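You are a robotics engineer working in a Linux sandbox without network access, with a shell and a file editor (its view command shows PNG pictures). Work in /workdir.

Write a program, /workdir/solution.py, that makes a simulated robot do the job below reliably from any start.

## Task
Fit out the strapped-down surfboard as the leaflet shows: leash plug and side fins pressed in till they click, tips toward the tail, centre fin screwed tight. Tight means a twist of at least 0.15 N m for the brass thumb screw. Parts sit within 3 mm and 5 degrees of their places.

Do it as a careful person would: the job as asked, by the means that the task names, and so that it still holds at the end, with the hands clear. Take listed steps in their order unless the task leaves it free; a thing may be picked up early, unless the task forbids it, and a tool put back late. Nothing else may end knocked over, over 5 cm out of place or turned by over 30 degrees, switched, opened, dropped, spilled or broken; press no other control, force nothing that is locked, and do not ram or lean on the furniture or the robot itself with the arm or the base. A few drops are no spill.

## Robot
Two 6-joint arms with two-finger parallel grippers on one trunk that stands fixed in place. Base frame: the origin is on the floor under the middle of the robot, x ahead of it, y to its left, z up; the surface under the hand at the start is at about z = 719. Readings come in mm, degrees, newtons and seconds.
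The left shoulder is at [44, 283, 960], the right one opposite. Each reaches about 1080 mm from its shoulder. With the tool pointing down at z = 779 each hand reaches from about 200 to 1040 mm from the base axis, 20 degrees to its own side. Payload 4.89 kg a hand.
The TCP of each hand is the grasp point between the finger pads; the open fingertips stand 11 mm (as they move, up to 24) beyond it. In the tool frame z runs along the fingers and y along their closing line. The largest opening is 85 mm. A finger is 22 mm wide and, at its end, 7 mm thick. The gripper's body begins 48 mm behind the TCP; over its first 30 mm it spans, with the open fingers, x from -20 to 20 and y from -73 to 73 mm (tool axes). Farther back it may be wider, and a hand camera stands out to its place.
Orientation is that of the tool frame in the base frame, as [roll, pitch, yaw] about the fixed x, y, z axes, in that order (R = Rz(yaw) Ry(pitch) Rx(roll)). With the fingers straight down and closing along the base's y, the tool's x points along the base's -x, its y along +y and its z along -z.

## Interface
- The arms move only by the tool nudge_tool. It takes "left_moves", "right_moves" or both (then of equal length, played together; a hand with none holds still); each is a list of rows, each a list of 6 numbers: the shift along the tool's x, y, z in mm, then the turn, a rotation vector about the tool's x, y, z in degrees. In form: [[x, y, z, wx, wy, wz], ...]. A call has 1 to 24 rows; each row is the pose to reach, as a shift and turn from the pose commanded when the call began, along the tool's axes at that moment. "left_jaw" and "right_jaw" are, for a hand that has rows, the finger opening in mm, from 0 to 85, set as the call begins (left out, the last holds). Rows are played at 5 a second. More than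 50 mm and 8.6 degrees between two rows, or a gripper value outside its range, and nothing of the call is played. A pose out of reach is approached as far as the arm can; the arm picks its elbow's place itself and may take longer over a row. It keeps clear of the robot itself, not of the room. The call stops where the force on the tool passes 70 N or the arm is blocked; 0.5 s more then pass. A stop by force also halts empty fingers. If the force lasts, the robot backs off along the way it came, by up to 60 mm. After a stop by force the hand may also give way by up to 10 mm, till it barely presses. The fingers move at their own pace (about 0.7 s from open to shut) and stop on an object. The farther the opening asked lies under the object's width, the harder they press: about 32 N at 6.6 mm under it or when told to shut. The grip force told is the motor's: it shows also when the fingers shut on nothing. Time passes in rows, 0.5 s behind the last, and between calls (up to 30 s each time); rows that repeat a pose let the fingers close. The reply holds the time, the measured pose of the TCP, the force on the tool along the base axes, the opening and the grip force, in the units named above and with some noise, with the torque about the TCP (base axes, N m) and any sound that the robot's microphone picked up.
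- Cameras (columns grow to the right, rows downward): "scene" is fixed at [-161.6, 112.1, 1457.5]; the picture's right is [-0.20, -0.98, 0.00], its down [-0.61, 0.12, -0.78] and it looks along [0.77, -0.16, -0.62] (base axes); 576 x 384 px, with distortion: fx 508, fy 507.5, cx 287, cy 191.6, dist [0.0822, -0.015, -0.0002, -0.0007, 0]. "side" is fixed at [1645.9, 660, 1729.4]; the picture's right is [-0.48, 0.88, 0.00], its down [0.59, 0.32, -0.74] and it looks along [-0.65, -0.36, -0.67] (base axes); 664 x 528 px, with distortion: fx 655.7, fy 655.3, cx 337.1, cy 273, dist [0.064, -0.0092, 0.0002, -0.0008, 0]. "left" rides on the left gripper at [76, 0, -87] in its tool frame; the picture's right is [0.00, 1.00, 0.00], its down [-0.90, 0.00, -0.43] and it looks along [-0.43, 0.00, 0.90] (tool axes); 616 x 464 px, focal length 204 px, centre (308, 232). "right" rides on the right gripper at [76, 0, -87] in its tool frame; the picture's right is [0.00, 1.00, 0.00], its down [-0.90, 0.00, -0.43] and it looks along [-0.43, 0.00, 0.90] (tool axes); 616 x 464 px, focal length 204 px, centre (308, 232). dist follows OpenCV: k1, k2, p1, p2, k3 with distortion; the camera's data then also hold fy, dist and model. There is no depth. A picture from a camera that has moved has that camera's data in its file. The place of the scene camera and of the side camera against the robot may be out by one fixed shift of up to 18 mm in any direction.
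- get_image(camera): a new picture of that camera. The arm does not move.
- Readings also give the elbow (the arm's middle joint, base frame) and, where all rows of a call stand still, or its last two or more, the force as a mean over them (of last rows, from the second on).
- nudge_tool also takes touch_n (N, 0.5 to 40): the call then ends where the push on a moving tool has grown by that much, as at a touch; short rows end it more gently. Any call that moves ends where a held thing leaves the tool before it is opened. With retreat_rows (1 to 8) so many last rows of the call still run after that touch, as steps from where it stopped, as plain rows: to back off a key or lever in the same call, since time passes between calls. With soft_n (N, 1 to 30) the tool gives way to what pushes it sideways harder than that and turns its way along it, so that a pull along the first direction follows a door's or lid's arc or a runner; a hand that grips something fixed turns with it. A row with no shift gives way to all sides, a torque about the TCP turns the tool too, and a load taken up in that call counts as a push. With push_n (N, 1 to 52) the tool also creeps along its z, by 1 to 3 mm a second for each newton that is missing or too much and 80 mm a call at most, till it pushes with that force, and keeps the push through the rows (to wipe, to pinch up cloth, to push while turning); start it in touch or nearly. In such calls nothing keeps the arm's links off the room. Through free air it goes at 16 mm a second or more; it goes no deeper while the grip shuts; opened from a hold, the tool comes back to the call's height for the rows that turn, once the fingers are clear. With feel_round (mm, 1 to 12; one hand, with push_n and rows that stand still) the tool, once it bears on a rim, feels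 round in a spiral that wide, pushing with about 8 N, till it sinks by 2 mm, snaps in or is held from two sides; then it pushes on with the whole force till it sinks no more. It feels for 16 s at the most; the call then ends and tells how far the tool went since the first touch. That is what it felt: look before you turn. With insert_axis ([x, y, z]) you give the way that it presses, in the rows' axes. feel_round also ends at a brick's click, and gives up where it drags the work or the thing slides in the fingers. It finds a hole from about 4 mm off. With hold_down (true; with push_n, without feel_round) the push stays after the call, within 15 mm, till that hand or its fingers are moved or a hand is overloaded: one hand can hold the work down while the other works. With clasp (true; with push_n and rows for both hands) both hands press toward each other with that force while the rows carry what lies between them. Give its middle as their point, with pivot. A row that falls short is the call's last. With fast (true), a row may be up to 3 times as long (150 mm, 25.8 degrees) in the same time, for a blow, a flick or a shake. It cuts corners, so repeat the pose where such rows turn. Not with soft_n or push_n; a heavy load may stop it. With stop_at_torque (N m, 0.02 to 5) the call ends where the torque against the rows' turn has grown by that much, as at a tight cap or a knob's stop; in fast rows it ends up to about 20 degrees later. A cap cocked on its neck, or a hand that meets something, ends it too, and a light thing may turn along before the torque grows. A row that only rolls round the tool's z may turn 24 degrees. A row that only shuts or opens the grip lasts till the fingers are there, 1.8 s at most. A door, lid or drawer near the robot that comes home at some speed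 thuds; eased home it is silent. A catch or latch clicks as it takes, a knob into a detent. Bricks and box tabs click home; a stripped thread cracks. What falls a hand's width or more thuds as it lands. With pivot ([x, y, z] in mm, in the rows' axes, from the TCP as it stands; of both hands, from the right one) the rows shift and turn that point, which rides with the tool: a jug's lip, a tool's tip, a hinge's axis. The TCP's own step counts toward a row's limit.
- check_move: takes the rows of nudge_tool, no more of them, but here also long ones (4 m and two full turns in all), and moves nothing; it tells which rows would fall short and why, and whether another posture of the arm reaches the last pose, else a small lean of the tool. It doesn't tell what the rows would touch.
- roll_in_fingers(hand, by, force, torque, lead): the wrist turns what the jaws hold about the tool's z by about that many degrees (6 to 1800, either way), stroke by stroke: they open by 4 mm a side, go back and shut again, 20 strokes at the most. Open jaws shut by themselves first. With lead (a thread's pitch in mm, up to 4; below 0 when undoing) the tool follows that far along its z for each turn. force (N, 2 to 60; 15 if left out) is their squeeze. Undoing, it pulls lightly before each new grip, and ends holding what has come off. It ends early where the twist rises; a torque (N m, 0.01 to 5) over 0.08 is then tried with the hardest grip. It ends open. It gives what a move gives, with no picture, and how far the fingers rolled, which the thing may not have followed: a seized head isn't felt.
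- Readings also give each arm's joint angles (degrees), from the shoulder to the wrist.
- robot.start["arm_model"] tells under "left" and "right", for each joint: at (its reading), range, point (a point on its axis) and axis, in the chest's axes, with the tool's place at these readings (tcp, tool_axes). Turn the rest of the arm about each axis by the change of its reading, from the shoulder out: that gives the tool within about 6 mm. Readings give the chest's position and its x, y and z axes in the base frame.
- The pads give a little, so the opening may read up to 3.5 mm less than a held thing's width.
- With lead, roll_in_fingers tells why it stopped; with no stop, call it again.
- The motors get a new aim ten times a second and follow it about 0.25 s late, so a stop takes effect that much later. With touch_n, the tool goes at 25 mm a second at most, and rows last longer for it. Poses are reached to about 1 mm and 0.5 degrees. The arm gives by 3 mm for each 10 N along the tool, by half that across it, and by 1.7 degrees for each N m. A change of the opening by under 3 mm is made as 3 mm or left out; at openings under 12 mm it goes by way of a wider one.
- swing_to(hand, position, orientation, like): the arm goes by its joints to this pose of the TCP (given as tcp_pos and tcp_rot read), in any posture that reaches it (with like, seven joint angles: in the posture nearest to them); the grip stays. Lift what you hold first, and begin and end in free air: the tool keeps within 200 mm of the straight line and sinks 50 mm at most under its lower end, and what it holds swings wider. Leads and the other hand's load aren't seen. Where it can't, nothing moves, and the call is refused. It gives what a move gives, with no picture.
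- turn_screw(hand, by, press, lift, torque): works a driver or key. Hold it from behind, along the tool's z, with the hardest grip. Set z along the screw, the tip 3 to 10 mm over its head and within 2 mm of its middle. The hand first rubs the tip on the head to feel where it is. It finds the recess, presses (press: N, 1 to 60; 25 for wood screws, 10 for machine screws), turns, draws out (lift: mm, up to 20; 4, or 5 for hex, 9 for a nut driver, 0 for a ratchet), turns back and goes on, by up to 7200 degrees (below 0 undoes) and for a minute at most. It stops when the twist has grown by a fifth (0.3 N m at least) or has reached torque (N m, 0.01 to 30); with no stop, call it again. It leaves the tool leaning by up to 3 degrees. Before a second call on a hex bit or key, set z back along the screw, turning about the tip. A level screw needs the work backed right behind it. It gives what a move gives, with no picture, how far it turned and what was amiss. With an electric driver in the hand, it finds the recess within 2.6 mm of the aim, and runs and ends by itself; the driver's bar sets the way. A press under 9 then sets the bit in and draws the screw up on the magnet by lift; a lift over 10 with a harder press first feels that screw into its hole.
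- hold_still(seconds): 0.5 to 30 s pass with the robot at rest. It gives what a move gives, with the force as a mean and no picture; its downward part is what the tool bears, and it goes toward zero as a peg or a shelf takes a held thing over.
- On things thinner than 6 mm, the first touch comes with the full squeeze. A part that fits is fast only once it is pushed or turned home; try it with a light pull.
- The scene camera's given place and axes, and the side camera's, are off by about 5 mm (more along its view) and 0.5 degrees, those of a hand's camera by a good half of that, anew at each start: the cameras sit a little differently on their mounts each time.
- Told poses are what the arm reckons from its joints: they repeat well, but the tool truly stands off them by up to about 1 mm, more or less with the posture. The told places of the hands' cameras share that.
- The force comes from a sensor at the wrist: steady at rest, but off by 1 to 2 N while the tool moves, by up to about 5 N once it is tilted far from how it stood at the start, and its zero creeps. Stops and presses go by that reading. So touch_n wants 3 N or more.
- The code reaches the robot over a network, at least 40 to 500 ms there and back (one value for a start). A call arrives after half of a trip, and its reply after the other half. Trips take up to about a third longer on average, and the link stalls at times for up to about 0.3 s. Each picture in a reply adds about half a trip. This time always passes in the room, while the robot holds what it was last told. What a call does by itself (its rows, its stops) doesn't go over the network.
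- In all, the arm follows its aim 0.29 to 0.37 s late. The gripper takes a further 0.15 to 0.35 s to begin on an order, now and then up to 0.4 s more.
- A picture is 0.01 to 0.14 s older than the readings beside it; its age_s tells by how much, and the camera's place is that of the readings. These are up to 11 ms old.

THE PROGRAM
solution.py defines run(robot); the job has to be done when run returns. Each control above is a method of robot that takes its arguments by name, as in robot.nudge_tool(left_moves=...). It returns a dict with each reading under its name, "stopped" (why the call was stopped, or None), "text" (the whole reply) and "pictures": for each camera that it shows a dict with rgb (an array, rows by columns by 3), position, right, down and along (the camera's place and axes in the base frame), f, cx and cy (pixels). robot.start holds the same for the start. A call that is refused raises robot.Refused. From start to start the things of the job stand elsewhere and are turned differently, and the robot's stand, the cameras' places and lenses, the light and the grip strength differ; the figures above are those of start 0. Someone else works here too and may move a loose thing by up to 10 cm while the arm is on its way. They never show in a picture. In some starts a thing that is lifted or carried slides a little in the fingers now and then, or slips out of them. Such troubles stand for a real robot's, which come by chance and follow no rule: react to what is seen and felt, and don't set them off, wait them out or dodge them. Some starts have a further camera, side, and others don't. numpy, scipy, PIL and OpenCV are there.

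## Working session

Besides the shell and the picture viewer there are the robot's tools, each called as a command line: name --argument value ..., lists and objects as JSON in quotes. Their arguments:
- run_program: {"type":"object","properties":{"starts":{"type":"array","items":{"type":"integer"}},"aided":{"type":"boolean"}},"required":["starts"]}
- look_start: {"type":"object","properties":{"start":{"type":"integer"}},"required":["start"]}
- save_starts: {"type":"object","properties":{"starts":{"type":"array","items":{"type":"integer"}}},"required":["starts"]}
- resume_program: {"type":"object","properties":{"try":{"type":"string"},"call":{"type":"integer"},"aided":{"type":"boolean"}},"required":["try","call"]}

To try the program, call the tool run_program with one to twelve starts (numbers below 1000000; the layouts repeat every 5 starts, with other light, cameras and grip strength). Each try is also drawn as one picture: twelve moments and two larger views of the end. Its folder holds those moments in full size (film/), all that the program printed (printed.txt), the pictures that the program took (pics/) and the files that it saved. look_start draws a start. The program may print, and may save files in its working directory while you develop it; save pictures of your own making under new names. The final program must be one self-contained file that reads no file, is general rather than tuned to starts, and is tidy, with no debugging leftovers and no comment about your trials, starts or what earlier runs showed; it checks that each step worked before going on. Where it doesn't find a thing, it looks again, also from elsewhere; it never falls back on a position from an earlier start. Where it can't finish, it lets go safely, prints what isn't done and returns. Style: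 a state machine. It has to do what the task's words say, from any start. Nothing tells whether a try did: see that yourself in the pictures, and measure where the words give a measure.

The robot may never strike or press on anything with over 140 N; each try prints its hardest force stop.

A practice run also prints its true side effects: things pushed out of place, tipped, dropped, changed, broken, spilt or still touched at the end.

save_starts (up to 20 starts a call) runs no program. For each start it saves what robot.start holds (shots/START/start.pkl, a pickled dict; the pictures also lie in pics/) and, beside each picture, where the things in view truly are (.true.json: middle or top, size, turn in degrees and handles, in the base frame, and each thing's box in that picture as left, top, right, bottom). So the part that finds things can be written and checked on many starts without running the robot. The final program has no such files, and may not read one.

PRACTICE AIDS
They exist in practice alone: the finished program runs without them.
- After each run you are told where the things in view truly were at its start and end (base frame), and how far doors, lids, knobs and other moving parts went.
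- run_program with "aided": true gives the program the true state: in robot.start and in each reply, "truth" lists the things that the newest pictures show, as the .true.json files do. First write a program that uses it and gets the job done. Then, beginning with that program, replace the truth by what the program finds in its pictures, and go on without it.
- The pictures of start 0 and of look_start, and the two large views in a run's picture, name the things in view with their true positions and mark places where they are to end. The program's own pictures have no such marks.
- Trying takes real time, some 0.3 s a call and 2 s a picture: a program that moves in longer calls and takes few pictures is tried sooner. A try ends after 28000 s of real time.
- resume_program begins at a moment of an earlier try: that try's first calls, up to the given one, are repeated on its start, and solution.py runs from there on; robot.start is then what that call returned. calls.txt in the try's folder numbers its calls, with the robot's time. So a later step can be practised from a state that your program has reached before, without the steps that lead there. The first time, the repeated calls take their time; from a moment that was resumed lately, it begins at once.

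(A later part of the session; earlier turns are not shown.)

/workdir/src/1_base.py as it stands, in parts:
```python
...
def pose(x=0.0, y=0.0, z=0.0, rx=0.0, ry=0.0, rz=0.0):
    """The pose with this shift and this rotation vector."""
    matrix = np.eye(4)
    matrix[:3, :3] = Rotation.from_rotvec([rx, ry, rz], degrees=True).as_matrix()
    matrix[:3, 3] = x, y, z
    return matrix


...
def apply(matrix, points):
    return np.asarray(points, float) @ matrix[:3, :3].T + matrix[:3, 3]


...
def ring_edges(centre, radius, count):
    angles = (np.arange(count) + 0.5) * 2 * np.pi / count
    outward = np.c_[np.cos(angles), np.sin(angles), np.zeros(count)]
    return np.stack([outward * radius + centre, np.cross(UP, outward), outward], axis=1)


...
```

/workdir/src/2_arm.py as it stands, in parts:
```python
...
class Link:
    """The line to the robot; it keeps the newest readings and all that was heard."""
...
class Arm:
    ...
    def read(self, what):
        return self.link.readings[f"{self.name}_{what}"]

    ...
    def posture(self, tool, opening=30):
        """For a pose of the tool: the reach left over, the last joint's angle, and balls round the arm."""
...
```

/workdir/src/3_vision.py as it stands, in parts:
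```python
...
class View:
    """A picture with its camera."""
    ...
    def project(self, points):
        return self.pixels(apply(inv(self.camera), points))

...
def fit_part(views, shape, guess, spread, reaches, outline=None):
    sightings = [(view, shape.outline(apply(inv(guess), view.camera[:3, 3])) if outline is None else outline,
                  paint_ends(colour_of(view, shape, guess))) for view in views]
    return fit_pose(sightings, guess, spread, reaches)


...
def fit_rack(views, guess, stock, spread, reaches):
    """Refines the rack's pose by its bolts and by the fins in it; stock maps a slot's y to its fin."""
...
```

```bash
cd /workdir && cat dev/lib0.py dev/vis0.py dev/mont.py dev/t_start.py; cat dev/e3.py dev/e4.py dev/e5.py
```

```text
import numpy as np, cv2, pickle
from scipy.spatial.transform import Rotation as Rot
def down(yaw, lean=0.0, side=0.0):
    return (Rot.from_euler('xyz',[180,0,yaw],degrees=True)*Rot.from_euler('y',lean,degrees=True)*Rot.from_euler('x',side,degrees=True)).as_matrix()
class Hand:
    def __init__(s,robot,name):
        s.robot=robot; s.n=name; s.r=robot.start
    @property
    def p(s): return np.array(s.r[s.n+'_tcp_pos'],float)
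    @property
    def R(s): return Rot.from_euler('xyz',s.r[s.n+'_tcp_rot'],degrees=True).as_matrix()
    def nudge(s,rows,jaw=None,**k):
        k[s.n+'_moves']=[[float(v) for v in r] for r in rows]
        if jaw is not None: k[s.n+'_jaw']=jaw
        s.r=s.robot.nudge_tool(**k); return s.r
    def go(s,p,R=None,step=40,ang=8,jaw=None,hold=0,**k):
        R=s.R if R is None else R
        for _ in range(5):
            d=s.R.T@(np.array(p)-s.p); w=Rot.from_matrix(s.R.T@R).as_rotvec(degrees=True)
            n=int(max(1,np.ceil(np.linalg.norm(d)/step),np.ceil(np.linalg.norm(w)/ang)))
            rows=[np.r_[d,w]*min(1,(i+1)/n) for i in range(min(n+hold,24))]
            s.nudge(rows,jaw,**k)
            if s.r['stopped']: print('STOP',s.r['stopped'])
            if n<=24 or s.r['stopped']: break
        return s.r
    def show(s,tag=''):
        r=s.r;n=s.n
        print(tag,'t',r['t'],r[n+'_tcp_pos'],r[n+'_tcp_rot'],'F',r[n+'_wrist_force'],'T',r[n+'_wrist_torque'],'w',r[n+'_grip_width'],r[n+'_gripper_force'],r['stopped'])
    def pic(s):
        r=s.robot.get_image(camera=s.n); return r['pictures'][s.n]
def dirv(a): return np.array([np.cos(np.radians(a)),np.sin(np.radians(a)),0])
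CAM=np.array([76,0,-87.])
SHOTS=[]
def shot(h,tag,other=None):
    r=h.robot.get_image(camera=h.n)
    d=dict(r['pictures'][h.n]); d['tag']=tag; d['hand']=h.n
    d['truth']=r.get('truth'); d['reading']={k:v for k,v in h.r.items() if k not in('pictures','text')}
    SHOTS.append(d); return d
def dump(): pickle.dump(SHOTS,open('shots.pkl','wb'))
def aim(h,target,dist,yaw,lean=0,side=0,up=0.25):
    R=down(yaw,lean,side); v=R@(np.array([-0.43,0,0.9])-up*np.array([-0.9,0,-0.43])); v/=np.linalg.norm(v)
    h.go(np.array(target)-v*dist-R@CAM,R,hold=2); h.show('aim')
def extra(r):
    import re
    return [l for l in r['text'].split('\n') if not re.match(r'(t:|left_|right_|chest|left joints|right joints)',l)]
def frame(o,yaw):
    o=np.array(o,float); return lambda x,y,z: o+dirv(yaw)*x+dirv(yaw+90)*y+np.array([0,0,z])
def fine(h,p,R,n=2):
    for i in range(n): h.go(p,R,hold=1)
class CH(Hand):
    def __init__(s,robot,name):
        Hand.__init__(s,robot,name); s.sync()
    def sync(s): s.cp=s.p; s.cR=s.R
    def go(s,p,R=None,step=40,ang=8,jaw=None,hold=1,**k):
        R=s.cR if R is None else R
        for _ in range(5):
            d=s.cR.T@(np.array(p)-s.cp); w=Rot.from_matrix(s.cR.T@R).as_rotvec(degrees=True)
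            n=int(max(1,np.ceil(np.linalg.norm(d)/step),np.ceil(np.linalg.norm(w)/ang)))
            rows=[np.r_[d,w]*min(1,(i+1)/n) for i in range(min(n+hold,24))]
            s.nudge(rows,jaw,**k)
            s.cp=s.cp+s.cR@rows[-1][:3]; s.cR=s.cR@Rot.from_rotvec(rows[-1][3:],degrees=True).as_matrix()
            if s.r['stopped']: print('STOP',s.r['stopped']); s.sync()
            if n<=24 or s.r['stopped']: break
        return s.r
    def jaw(s,w): s.nudge([[0]*6]*3,jaw=w)
    def show(s,tag=''):
        r=s.r;n=s.n
        print(tag,r[n+'_tcp_pos'],'e',np.round(s.p-s.cp,1),np.round(Rot.from_matrix(s.R@s.cR.T).as_rotvec(degrees=True),1),'F',r[n+'_wrist_force'],'T',r[n+'_wrist_torque'],'w',r[n+'_grip_width'],r[n+'_gripper_force'],r['stopped'] or '',extra(r) or '')
    def press(s,step,fmax,n=30):
        for i in range(n):
            s.go(s.cp-[0,0,step]); s.show(' dn')
            if s.r[s.n+'_wrist_force'][2]>fmax: break
def tr(d,name): print('TRUTH',[(t['centre'],t['yaw'],t['tilt'],t['foot_top_z']) for t in (d['truth'] or []) if name in t['name']])
import numpy as np, cv2, pickle
from scipy.spatial.transform import Rotation as Rot
from scipy.optimize import least_squares
from scipy import ndimage as ndi
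def campose(d,m=None):
    R=np.c_[d['right'],d['down'],d['along']]; U,_,V=np.linalg.svd(R); R=U@V; p=np.array(d['position'],float)
    if m is not None: p=p+R@m[:3]; R=R@Rot.from_rotvec(m[3:6],degrees=True).as_matrix()
    return p,R
def proj(d,P,m=None):
    p,R=campose(d,m); q=(P-p)@R; x=q[...,0]/q[...,2]; y=q[...,1]/q[...,2]
    f=d['f']*(1+(m[6] if m is not None and len(m)>6 else 0))
    if m is not None and len(m)>7:
        k=1+m[7]*(x*x+y*y); x=x*k;y=y*k
    return np.stack([x*f+d['cx'],y*f+d['cy']],-1)+(m[8:10] if m is not None and len(m)>8 else OFF)
OFF=-0.5
def back(d,uv,z,m=None):
    p,R=campose(d,m); uv=np.array(uv,float)-OFF; r=np.stack([(uv[...,0]-d['cx'])/d['f'],(uv[...,1]-d['cy'])/d['f'],np.ones(uv.shape[:-1])],-1)@R.T
    return p+r*((z-p[2])/r[...,2:3])
def tri(obs,m=None):
    A=np.zeros((3,3));b=np.zeros(3)
    for d,uv in obs:
        p,_=campose(d,m); r=back(d,uv,0,m)-p; r/=np.linalg.norm(r); M=np.eye(3)-np.outer(r,r); A+=M;b+=M@p
    return np.linalg.solve(A,b)
def ortho(d,o,ex,ey,xr,yr,res,m=None):
    X,Y=np.meshgrid(np.arange(xr[0],xr[1],res),np.arange(yr[1],yr[0],-res))
    P=o+X[...,None]*ex+Y[...,None]*ey; uv=proj(d,P,m).astype(np.float32)
    return cv2.remap(d['rgb'],uv[...,0],uv[...,1],cv2.INTER_CUBIC)
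def dirv(a): return np.array([np.cos(np.radians(a)),np.sin(np.radians(a)),0])
def Rz(a): return Rot.from_euler('z',a,degrees=True).as_matrix()
def save(f,im): cv2.imwrite(f,np.ascontiguousarray(im[...,::-1]))
def grid(im,xr,yr,res,step=10):
    im=im.copy()
    for x in range(int(np.ceil(xr[0]/step))*step,int(xr[1]),step):
        c=int(round((x-xr[0])/res))
        if c<im.shape[1]: im[::4,c]=(0,255,0); cv2.putText(im,str(x),(c+1,10),0,0.33,(0,255,0),1)
    for y in range(int(np.ceil(yr[0]/step))*step,int(yr[1]),step):
        c=int(round((yr[1]-y)/res))
        if c<im.shape[0]: im[c,::4]=(0,255,0); cv2.putText(im,str(y),(0,c-1),0,0.33,(0,255,0),1)
    return im
import sys,cv2,numpy as np
# usage: out cols scale files...
out,cols,sc=sys.argv[1],int(sys.argv[2]),float(sys.argv[3]); fs=sys.argv[4:]
rot='rot' in out
ims=[]
for f in fs:
    im=cv2.imread(f)
    if rot: im=im[::-1,::-1]
    im=cv2.resize(im,(int(616*sc),int(464*sc)),interpolation=cv2.INTER_CUBIC if sc>1 else cv2.INTER_AREA)
    cv2.putText(im,f[-28:],(4,14),0,0.45,(0,255,0),1); ims.append(im)
while len(ims)%cols: ims.append(ims[0]*0)
cv2.imwrite(out,np.vstack([np.hstack(ims[i:i+cols]) for i in range(0,len(ims),cols)]))
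import sys,pickle,json,time,types
exec(''.join(open(f'/workdir/src/{f}').read() for f in ('1_base.py','2_arm.py','3_vision.py')))
np.set_printoptions(precision=1,suppress=True,linewidth=170)
for i in map(int,sys.argv[1:]):
    s=pickle.load(open(f'/workdir/shots/{i}/start.pkl','rb')); link=Link(types.SimpleNamespace(start=s)); arms={n:Arm(link,n) for n in('left','right')}
    T={t['name']:t for t in json.load(open(f'/workdir/shots/{i}/pics/000_scene.true.json'))['things']}; t=T['teal centre fin']
    true=pose(*t['centre'],rz=t['yaw'])@pose(8.5,0,-60)
    V={n:View(p,arms.get(n)) for n,p in s['pictures'].items()}; t0=time.time()
    F={n:find_board(v,800) for n,v in V.items()}
    print(i,' '.join(f"{n}:{six(inv(true)@f.pose)[[0,1,2,5]]} {f.share:.2f} {f.count}" for n,f in F.items() if f),round(time.time()-t0,1))
    b=(F['left'] or F['scene']).pose
    for use in (list(V),['scene','left','right']):
        vs=[V[n] for n in use]; t0=time.time()
        r,o,sc=find_rack(vs,[white_balance(v,b) for v in vs],b@pose(100,0,RACK_OVER_TABLE-BOARD_OVER_TABLE),450,6,range(-180,180,10))
        print('     rack',six(inv(true)@r)[[0,1,2,5]],''.join(f.name[0] for f in o),round(float(sc),2),round(time.time()-t0,1),end='')
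    print()
def run(robot):
    L=Hand(robot,'left'); Rr=Hand(robot,'right')
    Rr.go([450,-600,1100])
    Y=-128.86; B=frame([710.45,105.8,811],Y); K=frame(np.array([490.3,-59.2,738])+88*dirv(Y),Y)
    R=down(Y+180)
    L.go(K(12,-53,200),R,jaw=30); L.show('a')
    for i in range(3): L.nudge([[0]*6]*2); L.show('zero')
    for i in range(4): L.nudge([[0.2,0,0,0,0,0]]*2); L.show('+.2x')
    for i in range(3): L.go(K(12,-53,200),R,hold=1); L.show('corr')
    print(K(12,-53,200))
    L.go(K(12,-53,72),R); fine(L,K(12,-53,72),R); L.show('at'); shot(L,'pre')
    L.nudge([[0]*6],jaw=0); L.show('shut'); print(extra(L.r)); L.nudge([[0]*6]*3); L.show('shut'); shot(L,'shut')
    L.go(K(12,-53,102),R,step=5); L.show('lift'); print(extra(L.r)); shot(L,'lift')
    L.go(K(12,-53,260),R); 
    L.go(B(-60,-135,150),R)
    c=B(-70,-135,130); R2=down(Y-90,-65); Rr.go([420,-200,1080]);
    R2=down(Y-35,-65); cam=c+dirv(Y-35)*200+np.array([0,0,30]); Rr.go(cam-R2@CAM,R2); Rr.show('obs'); shot(Rr,'obs')
    L.go(B(-60,-135,150),down(Y+180+55)); shot(Rr,'obs'); L.show('turned')
    Rr.go([420,-300,1080],down(180))
    L.go(B(-288,-135,100),R); fine(L,B(-288,-135,93),R); L.show('over'); d=shot(L,'over'); print(d['truth']); print(B(-288,-135,93))
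    for i in range(22):
        L.nudge([[0,0,1.5,0,0,0]]*3); L.show('dn'); print(extra(L.r))
        if abs(L.r['left_wrist_force'][2])>45: break
    d=shot(L,'in'); print(d['truth'])
    dump()
def run(robot):
    L=CH(robot,'left'); Rr=CH(robot,'right')
    Rr.go([450,-600,1100])
    Y=-128.86; B=frame([710.45,105.8,811],Y); K=frame(np.array([490.3,-59.2,739])+88*dirv(Y),Y)
    R=down(Y+180)
    L.go(K(-99.5,-40,150),R,jaw=40); L.go(K(-99.5,-40,31)); L.show('at'); shot(L,'pre'); L.jaw(0); L.show('shut')
    L.go(K(-99.5,-40,150)); tr(shot(L,'lift'),'plug'); L.go(B(0,0,70)); L.go(B(0,0,36)); L.show('over');tr(shot(L,'over'),'plug')
    L.press(2,8); L.jaw(40); L.go(B(0,0,60)); tr(shot(L,'plug'),'plug'); L.jaw(0); L.go(B(0,0,34)); L.press(2,40); L.go(B(0,0,150),jaw=35); tr(shot(L,'plug'),'plug')
    L.go(K(14,0,220)); L.go(K(14,0,92)); L.jaw(0); L.show('teal'); L.go(K(14,0,120),step=6); L.show(); L.go(K(14,0,240)); shot(L,'teal')
    x=-201.2+88+14
    L.go(B(x,0,170)); L.go(B(x,0,111)); L.show('over'); tr(shot(L,'teal'),'teal'); L.press(2.5,12); L.go(B(x,0,92)); L.jaw(40); L.go(B(x,0,200)); tr(shot(L,'teal'),'teal')
    L.go(K(-100,-110,270)); L.go(K(-100,-110,27.5)); L.jaw(0); L.show('screw');shot(L,'screw'); L.go(K(-100,-110,50),step=4); L.show();L.go(K(-100,-110,280)); tr(shot(L,'screw'),'screw')
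    L.go(B(-201.2,0,210)); L.go(B(-201.2,0,46)); L.show('over'); tr(shot(L,'screw'),'screw'); L.press(2,6); tr(shot(L,'screw'),'screw')
    for i in range(4):
        L.r=robot.roll_in_fingers(hand='left',by=720,force=20,torque=0.25,lead=0.7); L.show('roll'); tr(shot(L,'screw'),'screw')
        print({k:v for k,v in L.r.items() if not k.startswith(('left_','right_','chest','truth','text'))})
        if 'twist' in L.r['text']: break
    L.sync(); L.go(L.p+[0,0,150]);shot(L,'end')
    dump()
def run(robot):
    L=CH(robot,'left'); Rr=CH(robot,'right')
    Rr.go([450,-600,1100])
    Y=-128.86; B=frame([710.45+.4,105.8-.5,811],Y); K=frame(np.array([490.3,-59.2,739])+88*dirv(Y),Y)
    R=down(Y+180)
    L.go(K(12,-53,200),R,jaw=30); L.go(K(12,-53,72)); L.jaw(0); L.go(K(12,-53,100),step=6); L.go(K(12,-53,260)); L.go(B(-288,-135,130)); L.go(B(-288,-135,91)); L.show('over')
    L.press(4,5,4); L.jaw(30); L.go(B(-288,-135,200),jaw=85); tr(shot(L,'placed'),'orange')
    RB=Rot.from_euler('z',Y,degrees=True).as_matrix()
    for phi,gam,gx,gh in ((50,15,15,62),(50,0,10,58),(50,30,24,72),(50,42,36,84)):
        Re=RB@Rot.from_euler('y',gam,degrees=True).as_matrix()@down(-90,-phi)
        g=B(-300+gx,-135,gh+1.2)+Re[:,2]*2
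        print('=====',phi,gam)
        L.go(g-Re[:,2]*70,Re,jaw=85); tr(shot(L,'pre'),'orange'); L.go(g,step=10); L.show('at'); print(L.r['left_joint angles'])
        L.jaw(0); L.show('shut'); tr(shot(L,'shut'),'orange')
        L.go(g+[0,0,24],step=3); L.show('lift'); tr(shot(L,'lift'),'orange')
        L.go(g+[0,0,40]+dirv(Y+90)*150); L.go(g+[0,0,40]); L.go(g+[0,0,18]); L.show('back'); tr(shot(L,'back'),'orange')
        L.press(3,5,6)
        if L.p[2]>g[2]+8: break
        L.jaw(85); L.go(g-Re[:,2]*70,step=10)
    dump()
```

View /workdir/start0/pics/000_side.png

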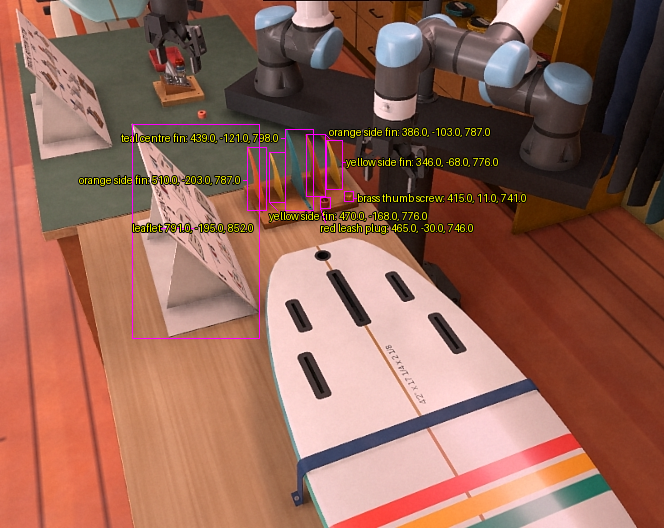

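View /workdir/start0/pics/000_scene.png

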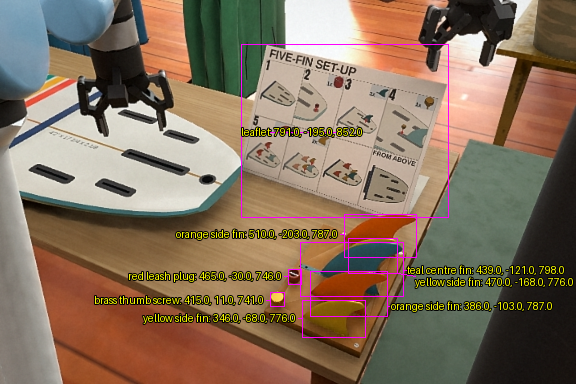

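```bash
cd /workdir && python3 - <<'E'
import json,pickle
for i in range(10):
    s=pickle.load(open(f'shots/{i}/start.pkl','rb'))
    T={}
    print('START',i,list(s['pictures']),s['left_tcp_pos'],s['left_tcp_rot'],s['right_tcp_pos'],s['chest position'])
    for t in json.load(open(f'shots/{i}/pics/000_scene.true.json'))['things']:
        print('   ',t['name'],t['centre'],t.get('yaw'),t.get('size'))
E
python3 dev/mont.py pics/m.png 3 0.8 shots/{0,1,2,3,4}/pics/000_scene.png; cat shots/0/pics/000_scene.true.json | head -50; python3 -c "
import pickle;s=pickle.load(open('/workdir/shots/0/start.pkl','rb'));print(s['arm_model'])"
```

```text
START 0 ['scene', 'right', 'left', 'side'] [637.0, 219.5, 996.7] [-180.0, 0.1, 179.9] [576.5, -333.2, 1092.7] [-0.0, -0.0, 960.1]
    teal centre fin [439.0, -121.0, 798.0] -129.0 [183.0, 9.0, 150.0]
    orange side fin [386.0, -103.0, 787.0] -129.0 [133.0, 7.0, 127.0]
    orange side fin [510.0, -203.0, 787.0] -129.0 [133.0, 7.0, 127.0]
    yellow side fin [346.0, -68.0, 776.0] -129.0 [106.0, 7.0, 106.0]
    yellow side fin [470.0, -168.0, 776.0] -129.0 [106.0, 7.0, 106.0]
    brass thumb screw [415.0, 11.0, 741.0] -129.0 [24.0, 24.0, 31.0]
    red leash plug [465.0, -30.0, 746.0] -133.0 [24.0, 24.0, 18.0]
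    leaflet [791.0, -195.0, 852.0] -130.0 [420.0, 193.0, 265.0]
START 1 ['scene', 'right', 'left', 'side'] [515.4, 303.0, 1077.9] [180.0, 0.0, 180.0] [623.9, -250.4, 1011.0] [0.0, -0.0, 959.9]
    teal centre fin [485.0, -61.0, 794.0] -122.0 [183.0, 9.0, 150.0]
    orange side fin [429.0, -50.0, 783.0] -122.0 [133.0, 7.0, 127.0]
    orange side fin [564.0, -134.0, 783.0] -122.0 [133.0, 7.0, 127.0]
    yellow side fin [386.0, -20.0, 773.0] -122.0 [106.0, 7.0, 106.0]
    yellow side fin [521.0, -104.0, 773.0] -122.0 [106.0, 7.0, 106.0]
    brass thumb screw [444.0, 67.0, 737.0] -122.0 [24.0, 24.0, 31.0]
    red leash plug [494.0, 32.0, 743.0] -117.0 [24.0, 24.0, 18.0]
    leaflet [876.0, -130.0, 848.0] -108.0 [420.0, 193.0, 265.0]
START 2 ['scene', 'right', 'left', 'side'] [560.2, -6.6, 1040.0] [180.0, 0.0, -180.0] [499.4, -545.5, 1030.3] [-0.1, 0.0, 959.9]
    teal centre fin [708.0, -456.0, 804.0] -99.0 [183.0, 9.0, 150.0]
    orange side fin [653.0, -467.0, 793.0] -99.0 [133.0, 7.0, 127.0]
    orange side fin [810.0, -492.0, 793.0] -99.0 [133.0, 7.0, 127.0]
    yellow side fin [601.0, -457.0, 782.0] -99.0 [106.0, 7.0, 106.0]
    yellow side fin [758.0, -481.0, 782.0] -99.0 [106.0, 7.0, 106.0]
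    brass thumb screw [621.0, -354.0, 746.0] -99.0 [24.0, 24.0, 31.0]
    red leash plug [678.0, -368.0, 752.0] -101.0 [24.0, 24.0, 18.0]
START 3 ['scene', 'right', 'left', 'side'] [554.7, -80.3, 1062.6] [-179.9, 0.0, 180.0] [330.1, -506.3, 1091.6] [0.0, 0.2, 959.9]
    teal centre fin [665.0, -516.0, 801.0] -104.0 [183.0, 9.0, 150.0]
    orange side fin [608.0, -522.0, 790.0] -104.0 [133.0, 7.0, 127.0]
    orange side fin [763.0, -560.0, 790.0] -104.0 [133.0, 7.0, 127.0]
    yellow side fin [557.0, -507.0, 779.0] -104.0 [106.0, 7.0, 106.0]
    yellow side fin [712.0, -545.0, 779.0] -104.0 [106.0, 7.0, 106.0]
    brass thumb screw [586.0, -406.0, 743.0] -104.0 [24.0, 24.0, 31.0]
    red leash plug [645.0, -427.0, 749.0] -110.0 [24.0, 24.0, 18.0]
START 4 ['scene', 'right', 'left', 'side'] [524.6, 198.2, 1083.7] [-180.0, 0.1, 179.9] [604.9, -232.7, 1054.6] [-0.2, 0.1, 960.0]
    teal centre fin [462.0, -69.0, 797.0] -121.0 [183.0, 9.0, 150.0]
    orange side fin [406.0, -59.0, 786.0] -121.0 [133.0, 7.0, 127.0]
    orange side fin [543.0, -140.0, 786.0] -121.0 [133.0, 7.0, 127.0]
    yellow side fin [362.0, -30.0, 775.0] -121.0 [106.0, 7.0, 106.0]
    yellow side fin [498.0, -111.0, 775.0] -121.0 [106.0, 7.0, 106.0]
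    brass thumb screw [419.0, 59.0, 739.0] -121.0 [24.0, 24.0, 31.0]
    red leash plug [456.0, 25.0, 745.0] -123.0 [24.0, 24.0, 18.0]
    leaflet [903.0, -42.0, 851.0] -106.0 [420.0, 193.0, 265.0]
START 5 ['scene', 'right', 'left', 'side'] [524.6, 197.1, 1087.1] [180.0, 0.0, 180.0] [672.4, -424.7, 1000.0] [-0.0, 0.0, 960.0]
    teal centre fin [439.0, -121.0, 798.0] -129.0 [183.0, 9.0, 150.0]
    orange side fin [386.0, -103.0, 787.0] -129.0 [133.0, 7.0, 127.0]
    orange side fin [510.0, -203.0, 787.0] -129.0 [133.0, 7.0, 127.0]
    yellow side fin [346.0, -68.0, 776.0] -129.0 [106.0, 7.0, 106.0]
    yellow side fin [470.0, -168.0, 776.0] -129.0 [106.0, 7.0, 106.0]
    brass thumb screw [415.0, 11.0, 741.0] -129.0 [24.0, 24.0, 31.0]
    red leash plug [465.0, -30.0, 746.0] -133.0 [24.0, 24.0, 18.0]
    leaflet [791.0, -195.0, 852.0] -130.0 [420.0, 193.0, 265.0]
START 6 ['scene', 'right', 'left', 'side'] [657.1, 275.1, 1050.1] [180.0, 0.0, -180.0] [535.4, -166.2, 1026.9] [-0.0, 0.1, 960.1]
    teal centre fin [485.0, -61.0, 794.0] -122.0 [183.0, 9.0, 150.0]
    orange side fin [429.0, -50.0, 783.0] -122.0 [133.0, 7.0, 127.0]
    orange side fin [564.0, -134.0, 783.0] -122.0 [133.0, 7.0, 127.0]
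    yellow side fin [386.0, -20.0, 773.0] -122.0 [106.0, 7.0, 106.0]
    yellow side fin [521.0, -104.0, 773.0] -122.0 [106.0, 7.0, 106.0]
    brass thumb screw [444.0, 67.0, 737.0] -122.0 [24.0, 24.0, 31.0]
    red leash plug [494.0, 32.0, 743.0] -117.0 [24.0, 24.0, 18.0]
    leaflet [876.0, -130.0, 848.0] -108.0 [420.0, 193.0, 265.0]
START 7 ['scene', 'right', 'left', 'side'] [473.4, -25.3, 1107.9] [-180.0, 0.0, 179.9] [574.7, -508.2, 1106.1] [0.1, 0.1, 960.1]
    teal centre fin [708.0, -456.0, 804.0] -99.0 [183.0, 9.0, 150.0]
    orange side fin [653.0, -467.0, 793.0] -99.0 [133.0, 7.0, 127.0]
    orange side fin [810.0, -492.0, 793.0] -99.0 [133.0, 7.0, 127.0]
    yellow side fin [600.0, -457.0, 782.0] -99.0 [106.0, 7.0, 106.0]
    yellow side fin [758.0, -482.0, 782.0] -99.0 [106.0, 7.0, 106.0]
    brass thumb screw [621.0, -354.0, 746.0] -99.0 [24.0, 24.0, 31.0]
    red leash plug [678.0, -368.0, 752.0] -101.0 [24.0, 24.0, 18.0]
START 8 ['scene', 'right', 'left', 'side'] [466.3, -89.1, 1013.0] [-180.0, 0.0, 180.0] [383.1, -586.5, 1063.8] [-0.0, 0.1, 959.9]
    teal centre fin [665.0, -516.0, 801.0] -104.0 [183.0, 9.0, 150.0]
    orange side fin [608.0, -522.0, 790.0] -104.0 [133.0, 7.0, 127.0]
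    orange side fin [763.0, -560.0, 790.0] -104.0 [133.0, 7.0, 127.0]
    yellow side fin [557.0, -507.0, 779.0] -104.0 [106.0, 7.0, 106.0]
    yellow side fin [712.0, -545.0, 779.0] -104.0 [106.0, 7.0, 106.0]
    brass thumb screw [586.0, -406.0, 743.0] -104.0 [24.0, 24.0, 31.0]
    red leash plug [645.0, -427.0, 749.0] -110.0 [24.0, 24.0, 18.0]
START 9 ['scene', 'right', 'left', 'side'] [523.1, 202.8, 1098.6] [-179.9, 0.0, -179.9] [553.0, -255.3, 1085.9] [-0.1, -0.0, 960.1]
    teal centre fin [462.0, -69.0, 797.0] -121.0 [183.0, 9.0, 150.0]
    orange side fin [406.0, -59.0, 786.0] -121.0 [133.0, 7.0, 127.0]
    orange side fin [543.0, -140.0, 786.0] -121.0 [133.0, 7.0, 127.0]
    yellow side fin [362.0, -30.0, 775.0] -121.0 [106.0, 7.0, 106.0]
    yellow side fin [498.0, -111.0, 775.0] -121.0 [106.0, 7.0, 106.0]
    brass thumb screw [419.0, 59.0, 739.0] -121.0 [24.0, 24.0, 31.0]
    red leash plug [456.0, 25.0, 745.0] -123.0 [24.0, 24.0, 18.0]
{"time_s": 0.0, "things": [{"name": "teal centre fin", "centre": [439.0, -121.0, 798.0], "size": [183.0, 9.0, 150.0], "yaw": -129.0, "tilt": 0, "foot_top_z": [723.0, 873.0], "box": [300, 242, 403, 296]}, {"name": "orange side fin", "centre": [386.0, -103.0, 787.0], "size": [133.0, 7.0, 127.0], "yaw": -129.0, "tilt": 0, "foot_top_z": [723.0, 850.0], "box": [310, 271, 387, 316]}, {"name": "orange side fin", "centre": [510.0, -203.0, 787.0], "size": [133.0, 7.0, 127.0], "yaw": -129.0, "tilt": 0, "foot_top_z": [723.0, 850.0], "box": [344, 214, 416, 257]}, {"name": "yellow side fin", "centre": [346.0, -68.0, 776.0], "size": [106.0, 7.0, 106.0], "yaw": -129.0, "tilt": 0, "foot_top_z": [723.0, 829.0], "box": [302, 300, 365, 337]}, {"name": "yellow side fin", "centre": [470.0, -168.0, 776.0], "size": [106.0, 7.0, 106.0], "yaw": -129.0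, "tilt": 0, "foot_top_z": [723.0, 829.0], "box": [348, 238, 397, 273]}, {"name": "brass thumb screw", "centre": [415.0, 11.0, 741.0], "size": [24.0, 24.0, 31.0], "yaw": -129.0, "tilt": 0, "foot_top_z": [725.0, 756.0], "box": [270, 292, 284, 306]}, {"name": "red leash plug", "centre": [465.0, -30.0, 746.0], "size": [24.0, 24.0, 18.0], "yaw": -133.0, "tilt": 0, "foot_top_z": [737.0, 755.0], "box": [288, 269, 301, 284]}, {"name": "leaflet", "centre": [791.0, -195.0, 852.0], "size": [420.0, 193.0, 265.0], "yaw": -130.0, "tilt": 0, "foot_top_z": [719.0, 985.0], "box": [241, 44, 448, 217]}]}{'left': {'at': [6.46, 17.08, 0.0, 91.94, 109.07, 90.01, 6.42], 'range': [[-170.0, 170.0], [-95.0, 112.0], [0.0, 0.0], [2.0, 164.0], [-66.0, 273.0], [-170.0, 170.0], [-175.0, 175.0]], 'point': [[60.0, 420.0, 0.0], [44.5, 282.9, 0.0], [44.5, 282.9, 0.0], [183.2, 399.0, 406.3], [551.5, 357.3, 278.5], [537.2, 231.1, 278.5], [636.7, 219.8, 178.6]], 'axis': [[0.0, 0.0, -1.0], [0.1126, 0.9936, 0.0], [0.0, 0.0, 0.0], [0.1126, 0.9936, 0.0], [-0.1126, -0.9936, 0.0], [0.9936, -0.1126, 0.0009], [-0.0009, -0.0001, 1.0]], 'slides': [False, False, False, False, False, False, False], 'tcp': [636.8, 219.8, 36.6], 'tool_axes': [[-1.0, 0.0007, -0.0009], [0.0007, 1.0, 0.0001], [0.0009, 0.0001, -1.0]]}, 'right': {'at': [-5.22, 2.37, 0.0, 94.93, 97.32, 90.1, -5.5], 'range': [[-170.0, 170.0], [-95.0, 112.0], [0.0, 0.0], [2.0, 164.0], [-66.0, 273.0], [-170.0, 170.0], [-175.0, 175.0]], 'point': [[60.0, -420.0, 0.0], [72.6, -282.6, 0.0], [72.6, -282.6, 0.0], [78.1, -414.6, 424.6], [465.4, -450.0, 374.9], [476.9, -323.6, 374.9], [576.5, -332.8, 274.9]], 'axis': [[0.0, 0.0, 1.0], [0.091, 0.9958, 0.0], [0.0, 0.0, 0.0], [0.091, 0.9958, 0.0], [-0.091, -0.9958, 0.0], [-0.9958, 0.091, -0.0004], [0.0003, -0.0018, -1.0]],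 'slides': [False, False, False, False, False, False, False], 'tcp': [576.6, -333.1, 132.9], 'tool_axes': [[-1.0, -0.0048, -0.0003], [-0.0048, 1.0, -0.0018], [0.0003, -0.0018, -1.0]]}}
```

View /workdir/pics/m.png

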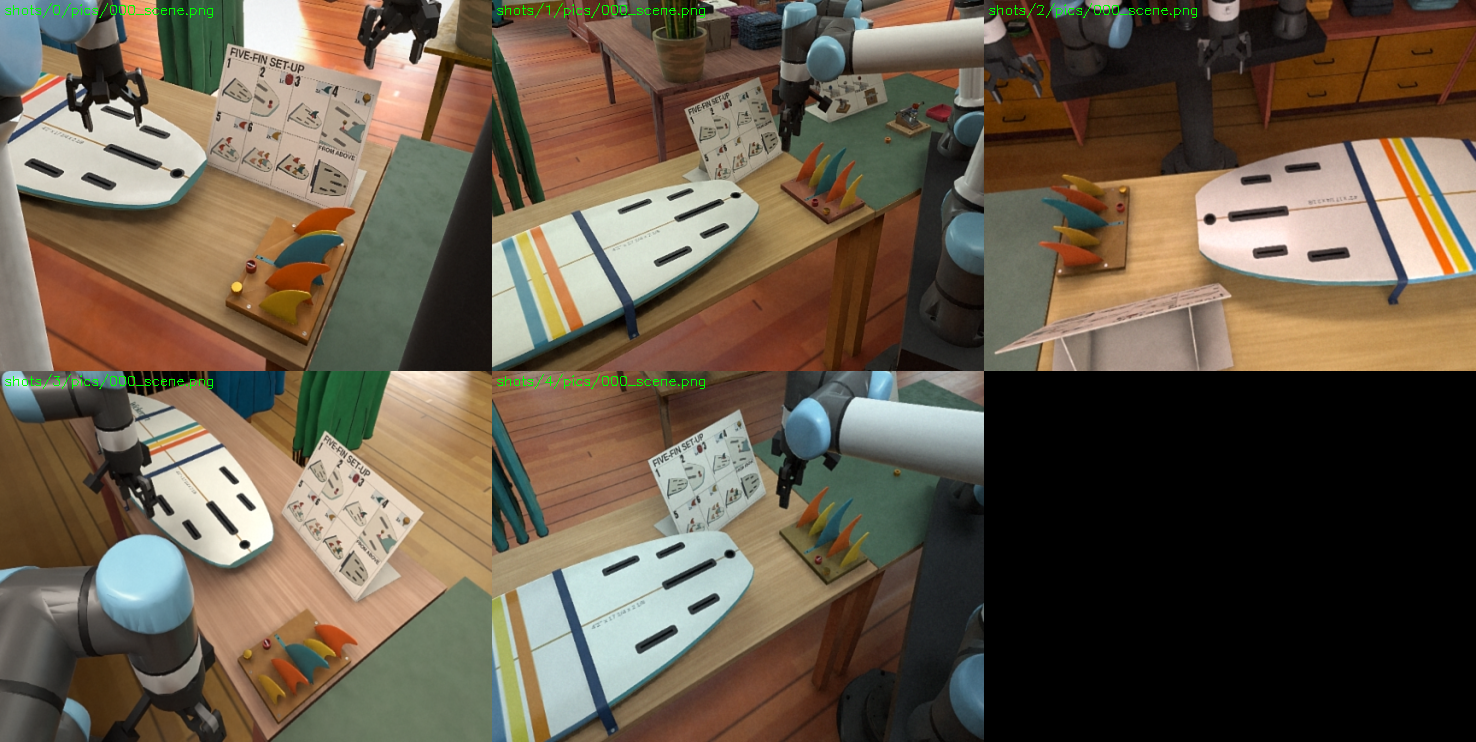

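```bash
cd /workdir && ls runs/006_start0 runs/006_start0/pics | head -50; head -12 runs/006_start0/calls.txt; df -h . | tail -1; cat runs/006_start0/printed.txt | cut -c1-220 | head -80
```

```text
runs/006_start0:
calls.txt
film
film.png
pics
printed.txt
shots.pkl
solution.py

runs/006_start0/pics:
000_left.json
000_left.png
000_right.json
000_right.png
000_scene.json
000_scene.png
000_side.json
000_side.png
005_left.json
005_left.png
009_left.json
009_left.png
012_left.json
012_left.png
022_left.json
022_left.png
036_left.json
036_left.png
044_left.json
044_left.png
048_left.json
048_left.png
059_left.json
059_left.png
064_left.json
064_left.png
068_left.json
068_left.png
072_left.json
072_left.png
076_left.json
076_left.png
079_left.json
079_left.png
081_left.json
081_left.png
083_left.json
083_left.png
086_left.json
086_left.png
1 2.5 s nudge_tool
2 6.8 s nudge_tool
3 8.3 s nudge_tool
4 8.4 s get_image
5 10.4 s nudge_tool
6 11.9 s nudge_tool
7 12.0 s get_image
8 14.4 s nudge_tool
9 15.5 s nudge_tool
10 15.6 s get_image
11 16.8 s nudge_tool
12 17.9 s nudge_tool
/dev/vda        252G  1.6G   80G   2% /
at [466.0, -24.7, 770.1] e [-0.4  0.4  0.1] [0.  0.  0.1] F [-0.3, 0.0, 0.7] T [0.01, -0.03, 0.02] w 40.5 0.0  
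shut [465.9, -24.9, 770.1] e [-0.5  0.2  0.1] [0.  0.  0.1] F [-0.2, 0.1, 0.5] T [0.0, -0.03, 0.01] w 24.0 31.7  
TRUTH [([463.0, -28.0, 866.0], -133.0, 0, [857.0, 875.0])]
over [710.5, 106.5, 846.7] e [ 0.   0.7 -0.3] [0.  0.  0.1] F [0.1, -0.1, 0.0] T [0.01, 0.02, 0.01] w 24.0 31.4  
TRUTH [([708.0, 103.0, 823.0], -133.0, 0, [814.0, 832.0])]
 dn [710.4, 106.3, 844.8] e [-0.1  0.5 -0.2] [0.  0.  0.1] F [0.1, -0.3, 0.1] T [0.04, 0.03, 0.02] w 24.0 31.9  
 dn [710.3, 106.5, 842.9] e [-0.2  0.7 -0.1] [0.  0.  0.1] F [-0.1, 0.2, 0.0] T [-0.03, -0.01, 0.01] w 24.0 31.5  
 dn [710.4, 106.5, 842.4] e [-0.1  0.7  1.4] [-0.1  0.1  0.1] F [0.0, 0.1, 3.0] T [0.03, 0.06, 0.01] w 24.0 31.6  
 dn [710.4, 106.5, 842.4] e [-0.1  0.7  3.4] [-0.1  0.1  0.1] F [-1.4, 0.8, 6.7] T [0.01, 0.11, 0.01] w 24.0 31.4  
 dn [710.6, 106.4, 842.2] e [0.1 0.6 5.2] [-0.1  0.1  0.1] F [-3.0, 1.5, 11.6] T [-0.04, 0.1, 0.0] w 24.0 31.7  
TRUTH [([711.0, 106.0, 813.0], -129.0, 24, [800.0, 826.0])]
 dn [709.6, 106.1, 849.4] e [-0.9  0.3  6.4] [-0.3 -0.   0.1] F [-3.0, -1.5, 13.9] T [-0.03, 0.11, 0.02] w 0.0 22.0  
 dn [709.6, 106.1, 849.3] e [-0.9  0.3  8.3] [-0.4  0.   0.1] F [-4.2, -1.1, 18.0] T [-0.06, 0.17, 0.03] w 0.0 21.8  
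 dn [709.6, 106.1, 849.2] e [-0.9  0.3 10.2] [-0.4 -0.   0.1] F [-5.2, -0.8, 22.2] T [-0.04, 0.19, 0.02] w 0.0 22.1  
 dn [709.6, 106.1, 849.2] e [-0.9  0.3 12.2] [-0.4 -0.   0.1] F [-6.2, -0.2, 26.0] T [-0.09, 0.23, 0.01] w 0.0 21.4  
 dn [709.6, 106.1, 849.1] e [-0.9  0.3 14.1] [-0.4 -0.   0.1] F [-7.0, 0.4, 30.5] T [-0.13, 0.29, 0.0] w 0.0 21.6  
 dn [709.6, 106.0, 849.1] e [-0.9  0.2 16.1] [-0.4 -0.   0.1] F [-8.1, 0.6, 34.6] T [-0.09, 0.32, 0.01] w 0.0 22.0  
 dn [709.6, 106.0, 849.0] e [-0.9  0.2 18. ] [-0.6 -0.1  0.1] F [-8.8, 1.0, 38.4] T [-0.09, 0.39, 0.01] w 0.0 22.0  
 dn [709.6, 106.0, 849.0] e [-0.9  0.2 20. ] [-0.6 -0.1  0.1] F [-10.1, 1.7, 42.5] T [-0.15, 0.39, 0.01] w 0.0 21.5  
TRUTH [([711.0, 106.0, 813.0], -130.0, 24, [800.0, 826.0])]
teal [426.5, -138.6, 831.2] e [0.2 0.  0.2] [0.1 0.1 0.1] F [-0.2, 0.0, -0.3] T [0.0, -0.03, 0.02] w 6.0 30.7  
 [425.9, -138.0, 858.9] e [-0.4  0.6 -0.1] [0.1 0.1 0.1] F [-0.2, -0.4, -1.4] T [0.06, -0.03, 0.0] w 6.0 31.6  
over [772.1, 183.5, 921.7] e [-0.6  0.5 -0.3] [-0.  -0.   0.1] F [-0.1, -0.2, -1.3] T [0.01, 0.0, 0.01] w 6.0 30.8  
TRUTH [([785.0, 200.0, 889.0], -129.0, 0, [814.0, 964.0])]
 dn [771.8, 183.4, 919.4] e [-0.9  0.4 -0.1] [-0.  -0.   0.1] F [-0.1, -0.2, -0.6] T [0.02, 0.01, 0.02] w 6.0 31.3  
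 dn [772.2, 183.6, 917.0] e [-0.5  0.6  0. ] [0.1 0.1 0.1] F [-0.3, -0.3, 0.5] T [0.03, 0.02, 0.03] w 6.0 31.0  
 dn [772.2, 183.6, 917.0] e [-0.5  0.6  2.5] [0.1 0.1 0.1] F [-0.2, 0.0, 4.3] T [0.03, 0.12, 0.02] w 6.0 31.0  
 dn [772.9, 183.5, 917.0] e [0.2 0.5 5. ] [0.1 0.1 0.1] F [-0.6, 0.5, 10.2] T [0.01, 0.12, 0.02] w 6.0 31.2  
 dn [773.3, 183.7, 916.9] e [0.6 0.7 7.4] [-0.1 -0.2  0.1] F [0.4, 0.6, 13.7] T [-0.08, 0.1, 0.03] w 6.0 30.6  
TRUTH [([786.0, 200.0, 869.0], -129.0, 0, [794.0, 944.0])]
screw [415.3, 16.8, 769.4] e [ 3.1 -2.4  2.9] [-0.6 -0.8  0.2] F [7.0, -6.7, 3.6] T [-0.21, -0.26, 0.05] w 24.5 31.8  
 [411.5, 19.3, 789.0] e [-0.7  0.1  0. ] [0.  0.  0.1] F [-0.2, -0.5, -0.9] T [0.07, -0.03, 0.01] w 24.5 31.5  
TRUTH [([410.0, 15.0, 989.0], -129.0, 6, [973.0, 1006.0])]
over [835.7, 263.3, 856.5] e [-1.   0.8 -0.5] [0.  0.  0.1] F [-0.5, 0.3, -0.3] T [-0.03, -0.05, 0.02] w 24.5 32.1  
TRUTH [([834.0, 259.0, 827.0], -129.0, 6, [810.0, 843.0])]
 dn [836.0, 263.3, 854.4] e [-0.7  0.8 -0.6] [0.  0.  0.1] F [-0.3, -0.1, 0.2] T [-0.01, -0.07, 0.02] w 24.5 31.5  
 dn [836.0, 263.3, 854.4] e [-0.7  0.8  1.4] [-0.1 -0.1  0.1] F [-0.8, -0.1, 4.3] T [0.0, 0.03, 0.02] w 24.5 31.6  
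 dn [836.1, 263.3, 854.4] e [-0.6  0.8  3.4] [-0.1 -0.1  0.1] F [-1.7, 0.0, 7.9] T [0.0, 0.06, 0.02] w 24.5 31.8  
TRUTH [([834.0, 259.0, 825.0], -129.0, 6, [808.0, 841.0])]
roll [837.4, 262.7, 858.5] e [0.7 0.2 7.5] [ 1.000e-01 -3.000e-01  1.799e+02] F [-0.2, -0.2, 0.5] T [0.0, -0.01, 0.01] w 0.0 26.3 the grip shut on nothing ['fingers rolled: 0.0', 'strokes: 0', 'stopped: the grip shut on 
TRUTH [([826.0, 262.0, 817.0], -109.0, 64, [796.0, 839.0])]
{'stopped': 'the grip shut on nothing', 't': 100.7, 'fingers rolled': 0.0, 'strokes': 0, 'pictures': {}}
roll [837.4, 262.7, 858.5] e [0.7 0.2 7.5] [ 1.000e-01 -3.000e-01  1.799e+02] F [-0.3, -0.3, 0.4] T [0.03, -0.02, 0.0] w 0.0 25.7 the jaws are shut, and hold nothing ['fingers rolled: 0.0', 'strokes: 0', 'stopped: the ja
TRUTH [([826.0, 262.0, 817.0], -109.0, 64, [796.0, 839.0])]
{'stopped': 'the jaws are shut, and hold nothing', 't': 103.1, 'fingers rolled': 0.0, 'strokes': 0, 'pictures': {}}
roll [837.4, 262.7, 858.5] e [0.7 0.2 7.5] [ 1.000e-01 -3.000e-01  1.799e+02] F [-0.4, -0.2, 0.4] T [0.01, -0.04, 0.0] w 0.0 25.4 the jaws are shut, and hold nothing ['fingers rolled: 0.0', 'strokes: 0', 'stopped: the ja
TRUTH [([826.0, 262.0, 817.0], -109.0, 64, [796.0, 839.0])]
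{'stopped': 'the jaws are shut, and hold nothing', 't': 105.5, 'fingers rolled': 0.0, 'strokes': 0, 'pictures': {}}
roll [837.4, 262.7, 858.5] e [0.7 0.2 7.5] [ 1.000e-01 -3.000e-01  1.799e+02] F [-0.3, -0.2, 0.4] T [0.0, -0.02, 0.01] w 0.0 25.5 the jaws are shut, and hold nothing ['fingers rolled: 0.0', 'strokes: 0', 'stopped: the ja
TRUTH [([826.0, 262.0, 817.0], -109.0, 64, [796.0, 839.0])]
{'stopped': 'the jaws are shut, and hold nothing', 't': 107.8, 'fingers rolled': 0.0, 'strokes': 0, 'pictures': {}}
```

```bash
cd /workdir && cat > dev/off.py <<'E'
import sys,pickle,json,time,types,glob
for f in sorted(glob.glob('/workdir/src/*.py')): exec(compile(open(f).read(),f,'exec'))
np.set_printoptions(precision=2,suppress=True,linewidth=170)
def save(f,im): cv2.imwrite(f,np.ascontiguousarray(np.clip(im,0,255).astype(np.uint8)[...,::-1]))
def overlay(view,pts,scale=2,crop=None,col=(0,255,0)):
    px=view.project(pts); im=view.rgb.copy(); im[view.hidden>0]=im[view.hidden>0]*0.7+(0,0,40)
    x0=y0=0
    if crop:
        c=np.median(px,axis=0).astype(int); x0=int(np.clip(c[0]-crop,0,im.shape[1]-2*crop)); y0=int(np.clip(c[1]-crop,0,im.shape[0]-2*crop)); im=im[y0:y0+2*crop,x0:x0+2*crop]
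    im=np.ascontiguousarray(np.clip(cv2.resize(im,None,fx=scale,fy=scale,interpolation=cv2.INTER_CUBIC),0,255).astype(np.uint8))
    for p in (px-(x0,y0)+0.5)*scale-0.5:
        if abs(p).max()<1e4: cv2.circle(im,(int(round(p[0])),int(round(p[1]))),1,col,-1)
    return im
def tile(ims,cols):
    h=max(i.shape[0] for i in ims); w=max(i.shape[1] for i in ims)
    ims=[np.pad(i,((0,h-i.shape[0]),(0,w-i.shape[1]),(0,0))) for i in ims]
    while len(ims)%cols: ims.append(ims[0]*0)
    return np.vstack([np.hstack(ims[i:i+cols]) for i in range(0,len(ims),cols)])
def old_views(run,mount=(0.3,-3.7,-1.2,0,-0.39,0)):
    s=pickle.load(open('/workdir/shots/0/start.pkl','rb')); link=Link(types.SimpleNamespace(start=s)); arms={n:Arm(link,n) for n in('left','right')}
    arms['left'].mount=pose(*mount); arms['left'].calibrated=True
    V=[]
    for d in pickle.load(open(f'/workdir/runs/{run}_start0/shots.pkl','rb')):
        link.readings=d['reading']; v=View(d,arms[d['hand']]); v.tag=d['tag']; v.truth=d['truth']; v.reading=d['reading']; V.append(v)
    return V,arms
E
cat > dev/t1.py <<'E'
exec(open('/workdir/dev/off.py').read())
V,arms=old_views('004')
L=arms['left']
for v in V[::3]:
    p=L.posture(v.tool); print(round(p.slack),round(p.roll,1),v.reading['left_joint angles'],p.balls[-1],v.reading['left_elbow'])
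K=pose(490.3,-59.2,738,rz=-128.86)@pose(88)
stock=dict(zip(RACK_SLOTS,(YELLOW,ORANGE,TEAL,YELLOW,ORANGE)))
for v in V[16:23]: print(v.tag,six(inv(K)@v.camera)[:3])
rng=np.random.default_rng(0)
for k in range(4):
    g=K@pose(*(rng.normal(size=6)*(3,3,1,0,0,1.5))); t=time.time()
    f=fit_rack(V[16:21],g,stock,(5,5,2,0,0,2),(6,3,2)); print(six(inv(K)@f.pose),f.share,f.count,time.time()-t)
for y,fin in stock.items():
    ff=fit_part(V[16:21],fin,f.pose@pose(y=y),(2,2,1,0,0,1),(3,2),fin.blade_edges); print(y,six(inv(f.pose)@ff.pose),ff.share,ff.count)
pts=np.vstack([apply(f.pose@pose(y=y),fin.blade_edges[:,0]) for y,fin in stock.items()]+[apply(f.pose,TONGUE_EDGES[:,0])]+[apply(f.pose,ring_edges(b,4,12)[:,0]) for b in RACK_BOLTS])
save('pics/a.png',tile([overlay(v,pts,2,160) for v in V[16:21]],3))
E
python3 dev/t1.py
```

```text
210 29.6 [10.2, 34.5, 0.0, 67.5, 102.0, 89.8, -29.6] [ 292.72  377.89 1313.22   52.  ] [296.2, 370.0, 1310.1]
278 -92.9 [3.0, 24.9, 0.0, 82.3, 107.2, 90.0, 92.9] [ 242.88  410.43 1343.62   52.  ] [238.1, 404.1, 1345.9]
274 -55.5 [5.3, 37.7, 0.0, 86.6, 124.2, 89.7, 55.5] [ 346.25  393.2  1273.1    52.  ] [318.1, 389.0, 1295.9]
117 -52.7 [2.4, 58.9, 0.0, 46.5, 105.3, 90.0, 52.7] [ 424.39  404.95 1178.32   52.  ] [422.9, 397.9, 1180.0]
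248 19.7 [20.4, 40.7, 0.0, 81.1, 121.8, 89.8, -19.8] [ 341.65  315.12 1260.6    52.  ] [318.0, 317.2, 1281.8]
111 -0.9 [41.3, 57.3, 0.0, 66.1, 153.6, 90.7, 1.0] [ 357.76  158.94 1114.42   52.  ] [323.9, 177.9, 1189.2]
255 -2.5 [41.7, 31.6, 0.0, 78.9, 110.4, 90.2, 2.5] [ 233.08  265.97 1316.39   52.  ] [220.9, 266.9, 1322.0]
271 -31.2 [31.1, 31.8, 0.0, 100.8, 132.5, 90.2, 31.2] [ 288.61  282.12 1290.79   52.  ] [248.1, 297.9, 1321.0]
rack [-46.05 -12.22 291.98]
rack [-40.39 -27.32 290.29]
rack [-24.96 -32.93 292.09]
rack [-12.64 -30.4  291.39]
rack [ -4.01 -14.98 291.19]
small [-91.83 -73.66 162.1 ]
small [-95.9  -74.44 162.09]
[ 0.54 -0.64  2.42  0.    0.   -0.05] 0.8693994280266921 912 0.15012717247009277
[ 0.48 -0.62  2.37  0.    0.   -0.09] 0.8654404646660213 894 0.16293764114379883
[ 0.54 -0.65  2.38  0.    0.   -0.05] 0.8627639155470249 899 0.1818850040435791
[ 0.5  -0.58  2.38  0.    0.   -0.1 ] 0.8503861003861004 881 0.16561079025268555
-106 [  -0.2  -105.44    1.03    0.      0.     -0.27] 0.9917695473251029 241
-53 [  0.08 -53.38  -0.05   0.     0.    -0.07] 0.9446254071661238 290
0 [ 2.32  1.44 -1.68  0.    0.   -0.45] 0.7319884726224783 254
53 [-0.46 52.95 -0.83  0.    0.    0.75] 0.9568627450980393 244
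106 [ -0.12 105.54  -0.33   0.     0.     0.27] 0.9563758389261745 285
```

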